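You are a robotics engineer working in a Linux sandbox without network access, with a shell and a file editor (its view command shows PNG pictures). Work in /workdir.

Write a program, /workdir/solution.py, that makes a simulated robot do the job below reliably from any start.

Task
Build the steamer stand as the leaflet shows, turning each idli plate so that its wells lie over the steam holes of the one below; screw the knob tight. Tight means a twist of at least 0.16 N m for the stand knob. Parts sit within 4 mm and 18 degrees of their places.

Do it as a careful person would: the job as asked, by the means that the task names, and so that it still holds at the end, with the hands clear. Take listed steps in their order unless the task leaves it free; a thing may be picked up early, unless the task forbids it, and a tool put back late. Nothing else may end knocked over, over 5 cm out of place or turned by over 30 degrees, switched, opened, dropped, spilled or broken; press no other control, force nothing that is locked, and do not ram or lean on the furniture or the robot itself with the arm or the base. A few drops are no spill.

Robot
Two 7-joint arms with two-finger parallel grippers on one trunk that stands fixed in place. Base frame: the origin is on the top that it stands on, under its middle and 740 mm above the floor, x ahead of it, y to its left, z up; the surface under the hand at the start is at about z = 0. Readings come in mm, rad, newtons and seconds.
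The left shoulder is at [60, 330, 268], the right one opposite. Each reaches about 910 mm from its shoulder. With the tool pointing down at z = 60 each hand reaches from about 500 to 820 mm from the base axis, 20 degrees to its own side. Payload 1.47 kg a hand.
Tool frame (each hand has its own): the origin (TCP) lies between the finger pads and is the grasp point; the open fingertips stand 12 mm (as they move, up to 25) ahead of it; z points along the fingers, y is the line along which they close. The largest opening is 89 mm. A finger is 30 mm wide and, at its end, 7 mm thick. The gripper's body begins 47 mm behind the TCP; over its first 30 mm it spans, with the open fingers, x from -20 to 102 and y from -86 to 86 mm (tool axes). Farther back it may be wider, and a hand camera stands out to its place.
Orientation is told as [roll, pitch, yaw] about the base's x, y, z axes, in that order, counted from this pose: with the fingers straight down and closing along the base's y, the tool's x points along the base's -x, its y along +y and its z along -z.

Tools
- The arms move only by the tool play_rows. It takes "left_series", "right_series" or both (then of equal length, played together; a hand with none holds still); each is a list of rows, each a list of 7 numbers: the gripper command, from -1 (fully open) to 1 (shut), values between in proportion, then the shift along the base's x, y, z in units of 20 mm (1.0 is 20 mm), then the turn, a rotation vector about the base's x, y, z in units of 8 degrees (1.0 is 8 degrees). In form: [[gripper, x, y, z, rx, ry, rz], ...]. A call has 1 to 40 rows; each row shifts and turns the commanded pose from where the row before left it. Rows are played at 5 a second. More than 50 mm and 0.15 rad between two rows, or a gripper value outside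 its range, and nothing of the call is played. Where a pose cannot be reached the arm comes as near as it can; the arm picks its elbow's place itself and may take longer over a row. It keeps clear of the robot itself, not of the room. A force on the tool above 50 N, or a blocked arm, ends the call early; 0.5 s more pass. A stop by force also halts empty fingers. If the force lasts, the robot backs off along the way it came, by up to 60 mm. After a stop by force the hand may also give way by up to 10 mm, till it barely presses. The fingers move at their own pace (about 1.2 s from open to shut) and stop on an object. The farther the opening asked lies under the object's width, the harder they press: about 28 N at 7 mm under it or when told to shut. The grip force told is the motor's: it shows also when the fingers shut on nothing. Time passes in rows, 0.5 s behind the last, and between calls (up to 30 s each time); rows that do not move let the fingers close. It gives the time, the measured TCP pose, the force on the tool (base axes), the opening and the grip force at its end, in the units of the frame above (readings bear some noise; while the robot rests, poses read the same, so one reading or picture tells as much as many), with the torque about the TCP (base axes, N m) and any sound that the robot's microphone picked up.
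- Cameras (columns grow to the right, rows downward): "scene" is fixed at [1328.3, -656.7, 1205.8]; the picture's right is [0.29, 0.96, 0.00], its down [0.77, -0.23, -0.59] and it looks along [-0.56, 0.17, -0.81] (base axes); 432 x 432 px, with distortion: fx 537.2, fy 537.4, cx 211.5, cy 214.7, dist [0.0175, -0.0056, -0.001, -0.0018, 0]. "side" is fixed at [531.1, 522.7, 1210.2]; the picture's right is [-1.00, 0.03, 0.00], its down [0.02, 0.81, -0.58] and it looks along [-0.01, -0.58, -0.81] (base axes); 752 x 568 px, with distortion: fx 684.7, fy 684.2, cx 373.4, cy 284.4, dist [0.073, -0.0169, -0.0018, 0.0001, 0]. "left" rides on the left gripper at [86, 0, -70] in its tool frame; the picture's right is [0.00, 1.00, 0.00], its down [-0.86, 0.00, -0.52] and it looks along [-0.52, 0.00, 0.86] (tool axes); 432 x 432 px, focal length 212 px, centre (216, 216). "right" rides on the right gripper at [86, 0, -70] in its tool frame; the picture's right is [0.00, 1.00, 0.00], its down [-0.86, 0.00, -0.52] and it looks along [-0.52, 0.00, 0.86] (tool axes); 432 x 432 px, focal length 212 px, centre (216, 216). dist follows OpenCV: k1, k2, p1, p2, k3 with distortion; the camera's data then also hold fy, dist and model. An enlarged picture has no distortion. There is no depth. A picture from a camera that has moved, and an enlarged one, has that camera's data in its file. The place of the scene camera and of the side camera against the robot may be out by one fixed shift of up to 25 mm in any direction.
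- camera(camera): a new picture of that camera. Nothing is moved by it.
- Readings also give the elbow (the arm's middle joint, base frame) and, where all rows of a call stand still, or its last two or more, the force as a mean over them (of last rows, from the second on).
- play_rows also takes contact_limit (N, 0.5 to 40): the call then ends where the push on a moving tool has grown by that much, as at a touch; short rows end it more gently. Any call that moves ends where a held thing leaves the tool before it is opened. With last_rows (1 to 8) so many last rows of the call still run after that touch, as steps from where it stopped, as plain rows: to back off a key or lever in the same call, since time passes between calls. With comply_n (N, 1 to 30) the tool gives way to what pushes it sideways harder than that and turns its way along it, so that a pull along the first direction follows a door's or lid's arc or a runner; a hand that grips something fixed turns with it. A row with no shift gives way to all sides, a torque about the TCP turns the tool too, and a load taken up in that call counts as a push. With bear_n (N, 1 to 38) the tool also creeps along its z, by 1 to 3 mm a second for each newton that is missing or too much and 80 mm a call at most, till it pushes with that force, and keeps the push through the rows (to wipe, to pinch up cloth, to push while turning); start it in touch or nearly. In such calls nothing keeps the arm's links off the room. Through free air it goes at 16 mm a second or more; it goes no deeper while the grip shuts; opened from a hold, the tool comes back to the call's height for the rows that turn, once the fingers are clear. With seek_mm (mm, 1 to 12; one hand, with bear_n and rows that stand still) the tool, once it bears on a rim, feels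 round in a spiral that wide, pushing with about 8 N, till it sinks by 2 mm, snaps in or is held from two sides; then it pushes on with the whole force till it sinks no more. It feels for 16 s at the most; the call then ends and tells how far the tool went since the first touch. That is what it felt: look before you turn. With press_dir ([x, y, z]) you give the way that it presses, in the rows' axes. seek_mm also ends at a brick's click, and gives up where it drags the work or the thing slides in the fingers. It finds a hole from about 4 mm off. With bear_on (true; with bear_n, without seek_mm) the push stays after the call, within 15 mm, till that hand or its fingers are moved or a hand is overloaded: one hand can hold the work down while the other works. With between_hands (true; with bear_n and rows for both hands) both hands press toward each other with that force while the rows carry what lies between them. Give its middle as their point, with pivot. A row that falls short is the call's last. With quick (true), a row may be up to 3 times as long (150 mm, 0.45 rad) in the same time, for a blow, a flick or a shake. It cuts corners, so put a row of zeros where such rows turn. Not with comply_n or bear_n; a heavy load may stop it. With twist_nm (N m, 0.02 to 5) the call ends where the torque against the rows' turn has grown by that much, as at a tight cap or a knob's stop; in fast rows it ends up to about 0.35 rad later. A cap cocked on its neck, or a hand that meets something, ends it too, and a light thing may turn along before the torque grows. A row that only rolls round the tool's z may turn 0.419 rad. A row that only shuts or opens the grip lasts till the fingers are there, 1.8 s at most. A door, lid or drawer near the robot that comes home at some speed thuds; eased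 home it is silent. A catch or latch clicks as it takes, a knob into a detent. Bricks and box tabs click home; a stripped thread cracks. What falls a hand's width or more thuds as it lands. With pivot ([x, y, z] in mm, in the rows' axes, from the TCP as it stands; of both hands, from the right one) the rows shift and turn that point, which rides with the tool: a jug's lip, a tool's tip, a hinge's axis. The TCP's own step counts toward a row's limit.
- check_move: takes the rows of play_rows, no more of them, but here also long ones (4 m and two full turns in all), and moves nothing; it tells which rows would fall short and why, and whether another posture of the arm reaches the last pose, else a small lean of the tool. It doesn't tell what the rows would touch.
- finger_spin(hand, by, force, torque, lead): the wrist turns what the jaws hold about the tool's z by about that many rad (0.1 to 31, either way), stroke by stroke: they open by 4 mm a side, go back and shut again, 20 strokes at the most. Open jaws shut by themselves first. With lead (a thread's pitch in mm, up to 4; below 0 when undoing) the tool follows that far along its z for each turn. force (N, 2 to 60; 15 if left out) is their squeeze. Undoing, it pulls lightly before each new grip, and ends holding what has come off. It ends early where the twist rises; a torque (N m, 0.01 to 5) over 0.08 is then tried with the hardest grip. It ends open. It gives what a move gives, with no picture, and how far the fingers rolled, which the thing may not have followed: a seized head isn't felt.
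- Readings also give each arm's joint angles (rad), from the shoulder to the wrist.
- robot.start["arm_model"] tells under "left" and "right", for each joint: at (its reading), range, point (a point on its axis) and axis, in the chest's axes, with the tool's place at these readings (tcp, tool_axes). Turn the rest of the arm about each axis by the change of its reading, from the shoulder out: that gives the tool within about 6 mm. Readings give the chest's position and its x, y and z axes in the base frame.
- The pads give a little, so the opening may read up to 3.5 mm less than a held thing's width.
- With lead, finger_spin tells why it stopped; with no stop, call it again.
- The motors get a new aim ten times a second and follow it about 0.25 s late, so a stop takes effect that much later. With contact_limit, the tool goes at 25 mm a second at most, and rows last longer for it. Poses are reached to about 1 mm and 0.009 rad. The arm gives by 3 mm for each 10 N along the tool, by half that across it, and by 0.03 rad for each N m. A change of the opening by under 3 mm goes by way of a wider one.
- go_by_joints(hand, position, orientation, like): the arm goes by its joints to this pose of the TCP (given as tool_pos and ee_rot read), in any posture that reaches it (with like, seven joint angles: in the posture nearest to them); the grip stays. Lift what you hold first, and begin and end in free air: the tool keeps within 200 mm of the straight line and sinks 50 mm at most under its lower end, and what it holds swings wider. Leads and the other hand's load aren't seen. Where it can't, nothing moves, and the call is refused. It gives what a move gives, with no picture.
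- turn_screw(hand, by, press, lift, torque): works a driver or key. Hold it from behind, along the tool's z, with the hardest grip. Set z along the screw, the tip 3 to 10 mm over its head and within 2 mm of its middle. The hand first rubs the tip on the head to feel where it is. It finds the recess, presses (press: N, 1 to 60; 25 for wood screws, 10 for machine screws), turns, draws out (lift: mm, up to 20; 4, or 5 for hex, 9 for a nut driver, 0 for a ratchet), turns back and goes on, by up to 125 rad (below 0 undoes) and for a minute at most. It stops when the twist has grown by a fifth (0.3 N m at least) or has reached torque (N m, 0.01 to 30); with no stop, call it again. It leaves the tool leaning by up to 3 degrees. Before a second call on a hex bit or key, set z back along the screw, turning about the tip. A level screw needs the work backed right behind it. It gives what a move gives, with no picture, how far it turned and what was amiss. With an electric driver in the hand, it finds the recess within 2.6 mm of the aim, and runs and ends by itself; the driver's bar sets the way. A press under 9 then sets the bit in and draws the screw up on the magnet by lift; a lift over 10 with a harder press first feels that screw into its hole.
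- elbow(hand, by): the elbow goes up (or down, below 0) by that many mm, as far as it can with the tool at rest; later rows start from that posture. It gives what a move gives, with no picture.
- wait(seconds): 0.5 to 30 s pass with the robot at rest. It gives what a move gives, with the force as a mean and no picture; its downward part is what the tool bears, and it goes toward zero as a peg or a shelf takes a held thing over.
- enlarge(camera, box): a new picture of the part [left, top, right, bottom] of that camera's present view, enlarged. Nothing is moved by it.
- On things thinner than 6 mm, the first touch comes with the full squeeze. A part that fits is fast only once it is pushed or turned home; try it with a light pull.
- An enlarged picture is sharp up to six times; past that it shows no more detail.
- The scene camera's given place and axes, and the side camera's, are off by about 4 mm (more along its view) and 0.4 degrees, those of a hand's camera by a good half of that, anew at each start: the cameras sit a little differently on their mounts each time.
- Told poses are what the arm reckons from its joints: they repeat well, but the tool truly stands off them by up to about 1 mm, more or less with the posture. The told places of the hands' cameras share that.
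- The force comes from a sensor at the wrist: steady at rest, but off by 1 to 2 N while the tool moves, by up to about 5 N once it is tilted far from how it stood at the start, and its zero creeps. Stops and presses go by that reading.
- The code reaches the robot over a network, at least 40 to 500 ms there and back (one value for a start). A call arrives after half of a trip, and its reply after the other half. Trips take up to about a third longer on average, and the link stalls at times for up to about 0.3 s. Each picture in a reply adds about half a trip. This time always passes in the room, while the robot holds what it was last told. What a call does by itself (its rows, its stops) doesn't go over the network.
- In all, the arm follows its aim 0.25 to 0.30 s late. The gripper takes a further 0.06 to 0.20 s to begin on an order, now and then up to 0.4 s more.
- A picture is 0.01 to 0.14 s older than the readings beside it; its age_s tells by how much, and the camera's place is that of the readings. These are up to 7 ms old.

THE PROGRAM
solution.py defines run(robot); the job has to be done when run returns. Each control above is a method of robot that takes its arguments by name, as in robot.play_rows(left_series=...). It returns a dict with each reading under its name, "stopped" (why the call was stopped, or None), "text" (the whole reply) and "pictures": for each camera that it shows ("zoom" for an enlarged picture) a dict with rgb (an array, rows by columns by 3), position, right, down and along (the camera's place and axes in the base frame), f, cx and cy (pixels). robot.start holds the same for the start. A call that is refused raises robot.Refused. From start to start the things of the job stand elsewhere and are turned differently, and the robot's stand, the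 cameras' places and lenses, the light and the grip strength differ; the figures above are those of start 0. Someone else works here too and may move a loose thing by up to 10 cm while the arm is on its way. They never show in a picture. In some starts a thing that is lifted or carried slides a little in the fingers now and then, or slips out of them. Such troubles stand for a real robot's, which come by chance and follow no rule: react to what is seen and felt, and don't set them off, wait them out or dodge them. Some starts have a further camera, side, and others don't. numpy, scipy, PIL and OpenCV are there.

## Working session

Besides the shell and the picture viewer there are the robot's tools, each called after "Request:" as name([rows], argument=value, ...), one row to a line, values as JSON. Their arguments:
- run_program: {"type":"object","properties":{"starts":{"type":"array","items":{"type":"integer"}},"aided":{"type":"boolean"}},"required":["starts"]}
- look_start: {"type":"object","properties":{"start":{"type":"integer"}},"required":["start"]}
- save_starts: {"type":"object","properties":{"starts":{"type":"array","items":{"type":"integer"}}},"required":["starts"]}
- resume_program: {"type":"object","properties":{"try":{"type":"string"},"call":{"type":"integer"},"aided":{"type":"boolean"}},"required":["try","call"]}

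Start 0 reads:
clock: 0.0
left_tool_pos: [387.5, -56.4, 322.3]
left_ee_rot: [0.0, 0.002, 0.0]
left_force: [0.0, 0.0, 0.0]
left_ft_torque: [0.0, 0.0, 0.0]
left_opening: 88.7
left_grasp_force: 0.1
left_joint angles: [0.808, 0.094, 0.063, 1.658, -0.005, 1.389, -2.271]
left_elbow: [113.1, 269.9, 555.1]
right_tool_pos: [401.7, -477.9, 273.5]
right_ee_rot: [0.0, 0.0, 0.0]
right_force: [0.0, 0.0, 0.0]
right_ft_torque: [0.0, 0.0, 0.0]
right_opening: 88.7
right_grasp_force: 0.0
right_joint angles: [-1.051, -0.422, 0.548, 2.257, 0.227, 1.26, 2.527]
right_elbow: [43.9, -248.0, 554.0]
chest position: [0.0, 0.2, 268.1]
chest axes: [[1.0, 0.0002, 0.0], [-0.0002, 1.0, 0.0], [0.0, 0.0, 1.0]]
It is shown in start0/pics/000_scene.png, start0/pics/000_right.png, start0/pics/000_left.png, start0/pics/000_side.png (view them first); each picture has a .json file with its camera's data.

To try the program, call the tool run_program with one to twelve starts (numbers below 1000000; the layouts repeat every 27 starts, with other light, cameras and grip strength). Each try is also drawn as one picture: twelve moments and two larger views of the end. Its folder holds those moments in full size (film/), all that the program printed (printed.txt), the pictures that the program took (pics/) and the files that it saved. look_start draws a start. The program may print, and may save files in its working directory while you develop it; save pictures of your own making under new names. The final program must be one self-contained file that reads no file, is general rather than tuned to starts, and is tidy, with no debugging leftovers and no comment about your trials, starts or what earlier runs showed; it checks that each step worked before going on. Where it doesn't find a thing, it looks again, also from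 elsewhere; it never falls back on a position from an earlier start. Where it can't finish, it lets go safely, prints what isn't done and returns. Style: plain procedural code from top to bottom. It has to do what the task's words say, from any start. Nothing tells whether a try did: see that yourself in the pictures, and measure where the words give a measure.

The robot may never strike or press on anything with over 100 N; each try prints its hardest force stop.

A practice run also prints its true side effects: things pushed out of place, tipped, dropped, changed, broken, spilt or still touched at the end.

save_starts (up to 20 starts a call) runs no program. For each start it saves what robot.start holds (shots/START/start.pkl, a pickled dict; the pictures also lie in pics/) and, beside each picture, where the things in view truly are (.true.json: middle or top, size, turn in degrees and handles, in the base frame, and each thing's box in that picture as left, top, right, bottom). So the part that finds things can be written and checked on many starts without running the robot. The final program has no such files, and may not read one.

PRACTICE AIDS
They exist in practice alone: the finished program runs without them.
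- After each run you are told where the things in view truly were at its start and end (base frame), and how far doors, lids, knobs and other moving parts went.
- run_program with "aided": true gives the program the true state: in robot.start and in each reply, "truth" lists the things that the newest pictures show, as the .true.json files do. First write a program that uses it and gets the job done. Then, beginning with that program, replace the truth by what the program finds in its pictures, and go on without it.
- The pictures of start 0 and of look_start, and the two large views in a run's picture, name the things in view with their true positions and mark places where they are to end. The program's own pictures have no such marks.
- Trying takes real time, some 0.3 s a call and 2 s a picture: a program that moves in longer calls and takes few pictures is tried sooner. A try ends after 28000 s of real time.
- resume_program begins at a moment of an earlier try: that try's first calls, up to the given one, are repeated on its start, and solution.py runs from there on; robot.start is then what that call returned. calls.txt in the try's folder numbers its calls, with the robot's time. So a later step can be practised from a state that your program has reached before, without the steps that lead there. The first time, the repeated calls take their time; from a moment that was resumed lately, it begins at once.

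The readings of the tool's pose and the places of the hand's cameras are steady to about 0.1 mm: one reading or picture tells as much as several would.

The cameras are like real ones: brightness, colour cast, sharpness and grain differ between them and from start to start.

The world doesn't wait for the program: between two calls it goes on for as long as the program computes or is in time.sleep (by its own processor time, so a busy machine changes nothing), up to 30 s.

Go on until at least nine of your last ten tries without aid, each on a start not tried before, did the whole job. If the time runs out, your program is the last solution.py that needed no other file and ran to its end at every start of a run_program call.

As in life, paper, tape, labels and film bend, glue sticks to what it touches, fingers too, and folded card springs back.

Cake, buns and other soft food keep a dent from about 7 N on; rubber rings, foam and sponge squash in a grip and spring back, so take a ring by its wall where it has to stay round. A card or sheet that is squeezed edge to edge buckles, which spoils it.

```bash
cd /workdir && ls -laR . | head -50 && cat start0/pics/*.json; nproc; free -g; python3 -V
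```

```text
.:
total 16
drwxr-xr-x  4 agent agent 4096 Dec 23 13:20 .
drwxr-xr-x 22 root  root  4096 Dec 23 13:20 ..
drwxr-xr-x  2 agent agent 4096 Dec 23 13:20 pics
drwxr-xr-x  3 agent agent 4096 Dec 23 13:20 start0

./pics:
total 8
drwxr-xr-x 2 agent agent 4096 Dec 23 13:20 .
drwxr-xr-x 4 agent agent 4096 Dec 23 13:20 ..

./start0:
total 12
drwxr-xr-x 3 agent agent 4096 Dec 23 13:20 .
drwxr-xr-x 4 agent agent 4096 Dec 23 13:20 ..
drwxr-xr-x 2 agent agent 4096 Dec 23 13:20 pics

./start0/pics:
total 1492
drwxr-xr-x 2 agent agent   4096 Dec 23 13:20 .
drwxr-xr-x 3 agent agent   4096 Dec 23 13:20 ..
-rw-r--r-- 1 agent agent    193 Jan  1  1970 000_left.json
-rw-r--r-- 1 agent agent 305336 Jan  1  1970 000_left.png
-rw-r--r-- 1 agent agent    191 Jan  1  1970 000_right.json
-rw-r--r-- 1 agent agent 290875 Jan  1  1970 000_right.png
-rw-r--r-- 1 agent agent    274 Jan  1  1970 000_scene.json
-rw-r--r-- 1 agent agent 300958 Jan  1  1970 000_scene.png
-rw-r--r-- 1 agent agent    273 Jan  1  1970 000_side.json
-rw-r--r-- 1 agent agent 594101 Jan  1  1970 000_side.png
{"position": [301.0, -57.5, 393.0], "right": [-0.0017, 1.0, -0.0002], "down": [0.8569, 0.0016, 0.5155], "along": [0.5155, 0.0007, -0.8569], "f": 212.3, "cx": 216.0, "cy": 216.0, "age_s": 0.021}{"position": [316.7, -478.0, 343.3], "right": [-0.0022, 1.0, 0.001], "down": [0.8567, 0.0014, 0.5158], "along": [0.5158, 0.002, -0.8567], "f": 212.3, "cx": 216.0, "cy": 216.0, "age_s": 0.036}{"position": [1328.3, -656.7, 1205.8], "right": [0.2897, 0.9571, 0.0], "down": [0.774, -0.2342, -0.5882], "along": [-0.563, 0.1704, -0.8087], "f": 537.2, "cx": 211.5, "cy": 214.7, "fy": 537.4, "dist": [0.0175, -0.0056, -0.001, -0.0018, 0], "model": "radial", "age_s": 0.033}{"position": [531.1, 522.7, 1210.2], "right": [-0.9997, 0.0255,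 0.0], "down": [0.0207, 0.811, -0.5847], "along": [-0.0149, -0.5845, -0.8113], "f": 684.7, "cx": 373.4, "cy": 284.4, "fy": 684.2, "dist": [0.073, -0.0169, -0.0018, 0.0001, 0], "model": "radial", "age_s": 0.063}2
               total        used        free      shared  buff/cache   available
Mem:               3           0           3           0           0           3
Swap:              0           0           0
Python 3.13.15
```

View /workdir/start0/pics/000_scene.png

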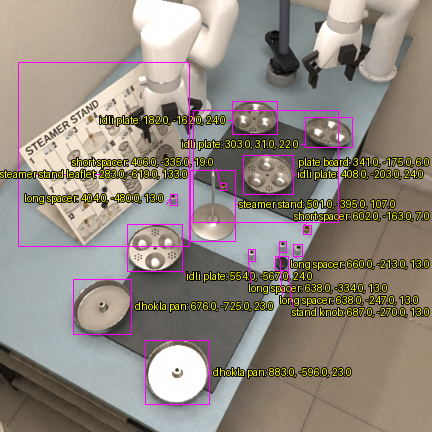

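View /workdir/start0/pics/000_side.png

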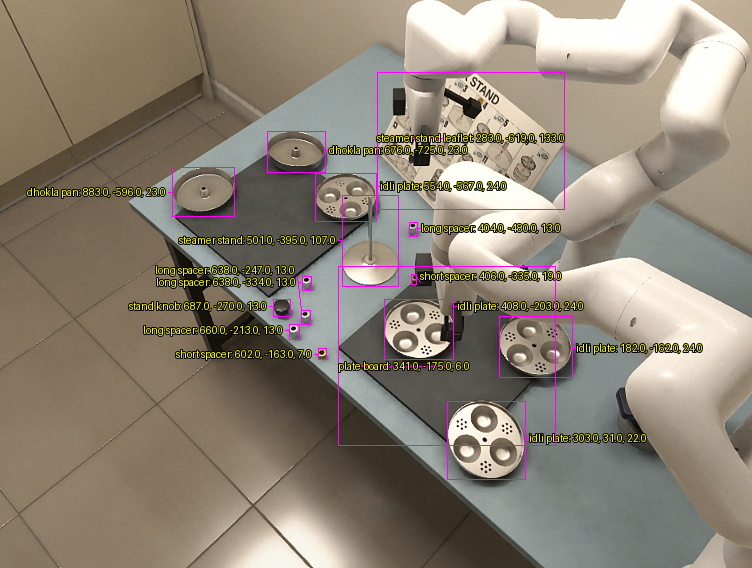

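View /workdir/start0/pics/000_left.png

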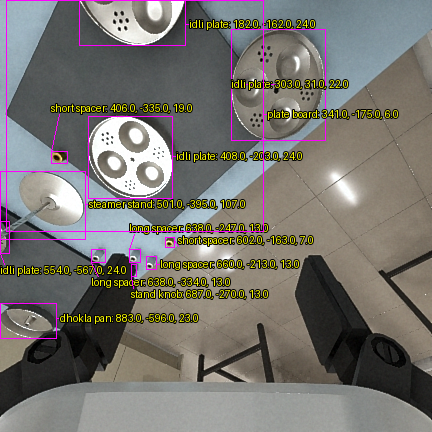

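View /workdir/start0/pics/000_right.png

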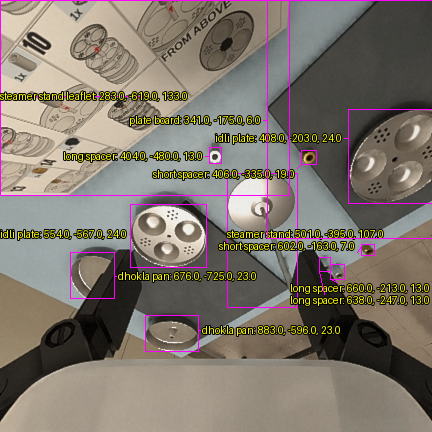

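Request:
save_starts(starts=[0,1,2,3,4,5,6,7,8,9,10,11,12,13,14,15,16,17,18,19])

```text
shots/0: start.pkl, pics/000_scene.true.json, pics/000_right.true.json, pics/000_left.true.json, pics/000_side.true.json
shots/1: start.pkl, pics/000_scene.true.json, pics/000_right.true.json, pics/000_left.true.json, pics/000_side.true.json
shots/2: start.pkl, pics/000_scene.true.json, pics/000_right.true.json, pics/000_left.true.json, pics/000_side.true.json
shots/3: start.pkl, pics/000_scene.true.json, pics/000_right.true.json, pics/000_left.true.json, pics/000_side.true.json
shots/4: start.pkl, pics/000_scene.true.json, pics/000_right.true.json, pics/000_left.true.json, pics/000_side.true.json
shots/5: start.pkl, pics/000_scene.true.json, pics/000_right.true.json, pics/000_left.true.json, pics/000_side.true.json
shots/6: start.pkl, pics/000_scene.true.json, pics/000_right.true.json, pics/000_left.true.json, pics/000_side.true.json
shots/7: start.pkl, pics/000_scene.true.json, pics/000_right.true.json, pics/000_left.true.json, pics/000_side.true.json
shots/8: start.pkl, pics/000_scene.true.json, pics/000_right.true.json, pics/000_left.true.json, pics/000_side.true.json
shots/9: start.pkl, pics/000_scene.true.json, pics/000_right.true.json, pics/000_left.true.json, pics/000_side.true.json
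shots/10: start.pkl, pics/000_scene.true.json, pics/000_right.true.json, pics/000_left.true.json, pics/000_side.true.json
shots/11: start.pkl, pics/000_scene.true.json, pics/000_right.true.json, pics/000_left.true.json, pics/000_side.true.json
shots/12: start.pkl, pics/000_scene.true.json, pics/000_right.true.json, pics/000_left.true.json, pics/000_side.true.json
shots/13: start.pkl, pics/000_scene.true.json, pics/000_right.true.json, pics/000_left.true.json, pics/000_side.true.json
shots/14: start.pkl, pics/000_scene.true.json, pics/000_right.true.json, pics/000_left.true.json, pics/000_side.true.json
shots/15: start.pkl, pics/000_scene.true.json, pics/000_right.true.json, pics/000_left.true.json, pics/000_side.true.json
shots/16: start.pkl, pics/000_scene.true.json, pics/000_right.true.json, pics/000_left.true.json, pics/000_side.true.json
shots/17: start.pkl, pics/000_scene.true.json, pics/000_right.true.json, pics/000_left.true.json, pics/000_side.true.json
shots/18: start.pkl, pics/000_scene.true.json, pics/000_right.true.json, pics/000_left.true.json, pics/000_side.true.json
shots/19: start.pkl, pics/000_scene.true.json, pics/000_right.true.json, pics/000_left.true.json, pics/000_side.true.json
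```

Request:
save_starts(starts=[20,21,22,23,24,25,26,27,28,29,30,31,32,33,34,35,36,37,38,39])

```text
shots/20: start.pkl, pics/000_scene.true.json, pics/000_right.true.json, pics/000_left.true.json, pics/000_side.true.json
shots/21: start.pkl, pics/000_scene.true.json, pics/000_right.true.json, pics/000_left.true.json, pics/000_side.true.json
shots/22: start.pkl, pics/000_scene.true.json, pics/000_right.true.json, pics/000_left.true.json, pics/000_side.true.json
shots/23: start.pkl, pics/000_scene.true.json, pics/000_right.true.json, pics/000_left.true.json, pics/000_side.true.json
shots/24: start.pkl, pics/000_scene.true.json, pics/000_right.true.json, pics/000_left.true.json, pics/000_side.true.json
shots/25: start.pkl, pics/000_scene.true.json, pics/000_right.true.json, pics/000_left.true.json, pics/000_side.true.json
shots/26: start.pkl, pics/000_scene.true.json, pics/000_right.true.json, pics/000_left.true.json, pics/000_side.true.json
shots/27: start.pkl, pics/000_scene.true.json, pics/000_right.true.json, pics/000_left.true.json, pics/000_side.true.json
shots/28: start.pkl, pics/000_scene.true.json, pics/000_right.true.json, pics/000_left.true.json, pics/000_side.true.json
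shots/29: start.pkl, pics/000_scene.true.json, pics/000_right.true.json, pics/000_left.true.json, pics/000_side.true.json
shots/30: start.pkl, pics/000_scene.true.json, pics/000_right.true.json, pics/000_left.true.json, pics/000_side.true.json
shots/31: start.pkl, pics/000_scene.true.json, pics/000_right.true.json, pics/000_left.true.json, pics/000_side.true.json
shots/32: start.pkl, pics/000_scene.true.json, pics/000_right.true.json, pics/000_left.true.json, pics/000_side.true.json
shots/33: start.pkl, pics/000_scene.true.json, pics/000_right.true.json, pics/000_left.true.json, pics/000_side.true.json
shots/34: start.pkl, pics/000_scene.true.json, pics/000_right.true.json, pics/000_left.true.json, pics/000_side.true.json
shots/35: start.pkl, pics/000_scene.true.json, pics/000_right.true.json, pics/000_left.true.json, pics/000_side.true.json
shots/36: start.pkl, pics/000_scene.true.json, pics/000_right.true.json, pics/000_left.true.json, pics/000_side.true.json
shots/37: start.pkl, pics/000_scene.true.json, pics/000_right.true.json, pics/000_left.true.json, pics/000_side.true.json
shots/38: start.pkl, pics/000_scene.true.json, pics/000_right.true.json, pics/000_left.true.json, pics/000_side.true.json
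shots/39: start.pkl, pics/000_scene.true.json, pics/000_right.true.json, pics/000_left.true.json, pics/000_side.true.json
```

```bash
cd /workdir && ls shots/0 shots/0/pics && cat shots/0/pics/000_scene.true.json && python3 -c "
import pickle
d=pickle.load(open('shots/0/start.pkl','rb'))
for k,v in d.items():
    if k=='pictures':
        for c,p in v.items(): print(c,{a:(b if a!='rgb' else b.shape) for a,b in p.items()})
    else: print(k,v)
"; pip list 2>/dev/null
```

```text
shots/0:
pics
start.pkl

shots/0/pics:
000_left.json
000_left.png
000_left.true.json
000_right.json
000_right.png
000_right.true.json
000_scene.json
000_scene.png
000_scene.true.json
000_side.json
000_side.png
000_side.true.json
{"time_s": 0.0, "things": [{"name": "steamer stand", "centre": [501.0, -395.0, 107.0], "size": [124.0, 124.0, 214.0], "yaw": 130.0, "tilt": 0, "foot_top_z": [0.0, 214.0], "box": [190, 170, 235, 241]}, {"name": "dhokla pan", "centre": [883.0, -596.0, 23.0], "size": [140.0, 140.0, 22.0], "yaw": 131.0, "tilt": 0, "foot_top_z": [12.0, 34.0], "box": [145, 340, 209, 404]}, {"name": "short spacer", "centre": [602.0, -163.0, 7.0], "size": [18.0, 18.0, 14.0], "yaw": 45.0, "tilt": 0, "foot_top_z": [0.0, 14.0], "box": [303, 225, 311, 234]}, {"name": "dhokla pan", "centre": [676.0, -725.0, 23.0], "size": [140.0, 140.0, 22.0], "yaw": -152.0, "tilt": 10, "foot_top_z": [-4.0, 49.0], "box": [73, 279, 131, 334]}, {"name": "long spacer", "centre": [660.0, -213.0, 13.0], "size": [18.0, 18.0, 26.0], "yaw": -104.0, "tilt": 0, "foot_top_z": [0.0, 26.0], "box": [293, 244, 302, 256]}, {"name": "idli plate", "centre": [554.0, -567.0, 24.0], "size": [140.0, 140.0, 24.0], "yaw": -134.0, "tilt": 0, "foot_top_z": [12.0, 36.0], "box": [127, 224, 182, 271]}, {"name": "long spacer", "centre": [638.0, -334.0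, 13.0], "size": [18.0, 18.0, 26.0], "yaw": -113.0, "tilt": 0, "foot_top_z": [0.0, 26.0], "box": [248, 249, 255, 261]}, {"name": "idli plate", "centre": [408.0, -203.0, 24.0], "size": [140.0, 140.0, 24.0], "yaw": 44.0, "tilt": 0, "foot_top_z": [12.0, 36.0], "box": [243, 155, 293, 194]}, {"name": "long spacer", "centre": [638.0, -247.0, 13.0], "size": [18.0, 18.0, 26.0], "yaw": -55.0, "tilt": 0, "foot_top_z": [0.0, 26.0], "box": [279, 241, 286, 252]}, {"name": "idli plate", "centre": [182.0, -162.0, 24.0], "size": [140.0, 140.0, 24.0], "yaw": 35.0, "tilt": 0, "foot_top_z": [12.0, 36.0], "box": [232, 101, 277, 134]}, {"name": "long spacer", "centre": [404.0, -480.0, 13.0], "size": [18.0, 18.0, 26.0], "yaw": 58.0, "tilt": 0, "foot_top_z": [0.0, 26.0], "box": [170, 194, 177, 205]}, {"name": "idli plate", "centre": [303.0, 31.0, 22.0], "size": [140.0, 140.0, 24.0], "yaw": 27.0, "tilt": 11, "foot_top_z": [-7.0, 50.0], "box": [305, 117, 352, 147]}, {"name": "short spacer", "centre": [406.0, -335.0, 19.0], "size": [18.0, 18.0, 14.0], "yaw": 121.0, "tilt": 0, "foot_top_z": [12.0, 26.0], "box": [220, 183, 226, 190]}, {"name": "stand knob", "centre": [687.0, -270.0, 13.0], "size": [33.0, 33.0, 26.0], "yaw": 162.0, "tilt": 0, "foot_top_z": [0.0, 27.0], "box": [275, 256, 288, 270]}, {"name": "steamer stand leaflet", "centre": [283.0, -619.0, 133.0], "size": [420.0, 193.0, 265.0], "yaw": 123.0, "tilt": 0, "foot_top_z": [0.0, 265.0], "box": [18, 62, 189, 246]}, {"name": "plate board", "centre": [341.0, -175.0, 6.0], "size": [325.0, 325.0, 12.0], "yaw": 135.0, "tilt": 0, "foot_top_z": [0.0, 12.0], "box": [193, 110, 338, 222]}]}stopped None
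text clock: 0.0
left_tool_pos: [387.5, -56.4, 322.3]
left_ee_rot: [0.0, 0.002, 0.0]
left_force: [0.0, 0.0, 0.0]
left_ft_torque: [0.0, 0.0, 0.0]
left_opening: 88.7
left_grasp_force: 0.1
left_joint angles: [0.808, 0.094, 0.063, 1.658, -0.005, 1.389, -2.271]
left_elbow: [113.1, 269.9, 555.1]
right_tool_pos: [401.7, -477.9, 273.5]
right_ee_rot: [0.0, 0.0, 0.0]
right_force: [0.0, 0.0, 0.0]
right_ft_torque: [0.0, 0.0, 0.0]
right_opening: 88.7
right_grasp_force: 0.0
right_joint angles: [-1.051, -0.422, 0.548, 2.257, 0.227, 1.26, 2.527]
right_elbow: [43.9, -248.0, 554.0]
chest position: [0.0, 0.2, 268.1]
chest axes: [[1.0, 0.0002, 0.0], [-0.0002, 1.0, 0.0], [0.0, 0.0, 1.0]]
clock 0.0
left_tool_pos [387.5, -56.4, 322.3]
left_ee_rot [0.0, 0.002, 0.0]
left_force [0.0, 0.0, 0.0]
left_ft_torque [0.0, 0.0, 0.0]
left_opening 88.7
left_grasp_force 0.1
left_joint angles [0.808, 0.094, 0.063, 1.658, -0.005, 1.389, -2.271]
left_elbow [113.1, 269.9, 555.1]
right_tool_pos [401.7, -477.9, 273.5]
right_ee_rot [0.0, 0.0, 0.0]
right_force [0.0, 0.0, 0.0]
right_ft_torque [0.0, 0.0, 0.0]
right_opening 88.7
right_grasp_force 0.0
right_joint angles [-1.051, -0.422, 0.548, 2.257, 0.227, 1.26, 2.527]
right_elbow [43.9, -248.0, 554.0]
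chest position [0.0, 0.2, 268.1]
chest axes [[1.0, 0.0002, 0.0], [-0.0002, 1.0, 0.0], [0.0, 0.0, 1.0]]
scene {'position': array([1328.3, -656.7, 1205.8]), 'right': array([0.2897, 0.9571, 0.    ]), 'down': array([ 0.774 , -0.2342, -0.5882]), 'along': array([-0.563 ,  0.1704, -0.8087]), 'f': 537.2, 'cx': 211.5, 'cy': 214.7, 'fy': 537.4, 'dist': array([ 0.0175, -0.0056, -0.001 , -0.0018,  0.    ]), 'model': 'radial', 'age_s': 0.033, 'rgb': (432, 432, 3)}
right {'position': array([ 316.7, -478. ,  343.3]), 'right': array([-0.0022,  1.    ,  0.001 ]), 'down': array([0.8567, 0.0014, 0.5158]), 'along': array([ 0.5158,  0.002 , -0.8567]), 'f': 212.3, 'cx': 216.0, 'cy': 216.0, 'age_s': 0.036, 'rgb': (432, 432, 3)}
left {'position': array([301. , -57.5, 393. ]), 'right': array([-1.7e-03,  1.0e+00, -2.0e-04]), 'down': array([0.8569, 0.0016, 0.5155]), 'along': array([ 5.155e-01,  7.000e-04, -8.569e-01]), 'f': 212.3, 'cx': 216.0, 'cy': 216.0, 'age_s': 0.021, 'rgb': (432, 432, 3)}
side {'position': array([ 531.1,  522.7, 1210.2]), 'right': array([-0.9997,  0.0255,  0.    ]), 'down': array([ 0.0207,  0.811 , -0.5847]), 'along': array([-0.0149, -0.5845, -0.8113]), 'f': 684.7, 'cx': 373.4, 'cy': 284.4, 'fy': 684.2, 'dist': array([ 0.073 , -0.0169, -0.0018,  0.0001,  0.    ]), 'model': 'radial', 'age_s': 0.063, 'rgb': (568, 752, 3)}
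arm_model {'left': {'at': [0.80861, 0.09425, 0.06231, 1.65806, -0.00454, 1.38981, -2.27015], 'range': [[-3.05433, 3.05433], [-2.02458, 2.05949], [-3.05433, 3.05433], [-0.05236, 3.15905], [-3.05433, 3.05433], [-1.65806, 3.10669], [-3.05433, 3.05433]], 'point': [[60.0, 330.0, 0.0], [60.0, 330.0, 0.0], [79.0, 310.1, 291.7], [112.7, 270.1, 286.8], [338.8, 1.8, 301.3], [338.8, 1.8, 301.3], [387.6, -56.4, 204.3]], 'axis': [[0.0, 0.0, -1.0], [0.7233, 0.6905, 0.0], [-0.0649, 0.068, -0.9956], [0.7647, 0.6444, -0.0059], [-0.633, 0.7529, 0.1803], [0.7652, 0.6437, -0.0014], [0.0013, 0.0007, 1.0]], 'slides': [False, False, False, False, False, False, False], 'tcp': [387.4, -56.5, 54.5], 'tool_axes': [[-1.0, 0.0, 0.0013], [0.0, 1.0, -0.0007], [-0.0013, -0.0007, -1.0]]}, 'right': {'at': [-1.05034, -0.42254, 0.54734, 2.25723, 0.22619, 1.2596, 2.52759], 'range': [[-3.05433, 3.05433], [-2.02458, 2.05949], [-3.05433, 3.05433], [-0.05236, 3.15905], [-3.05433, 3.05433], [-1.65806, 3.10669], [-3.05433, 3.05433]], 'point': [[60.0, -330.0, 0.0], [60.0, -330.0, 0.0], [0.2, -225.7, 267.3], [44.3, -247.6, 285.6], [339.7, -434.4, 252.3], [339.7, -434.4, 252.3], [401.8, -478.2, 155.3]], 'axis': [[0.0, 0.0, 1.0], [0.8676, 0.4972, 0.0], [-0.2039, 0.3559, 0.912], [0.5048, 0.8364, -0.2135], [0.7781, -0.548, -0.3071], [0.5758, 0.8176, 0.0], [-0.0008, 0.0005, -1.0]], 'slides': [False, False, False, False, False, False, False], 'tcp': [401.7, -478.1, 5.5], 'tool_axes': [[-1.0, -0.0004, 0.0008], [-0.0004, 1.0, 0.0005], [-0.0008, 0.0005, -1.0]]}}
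```

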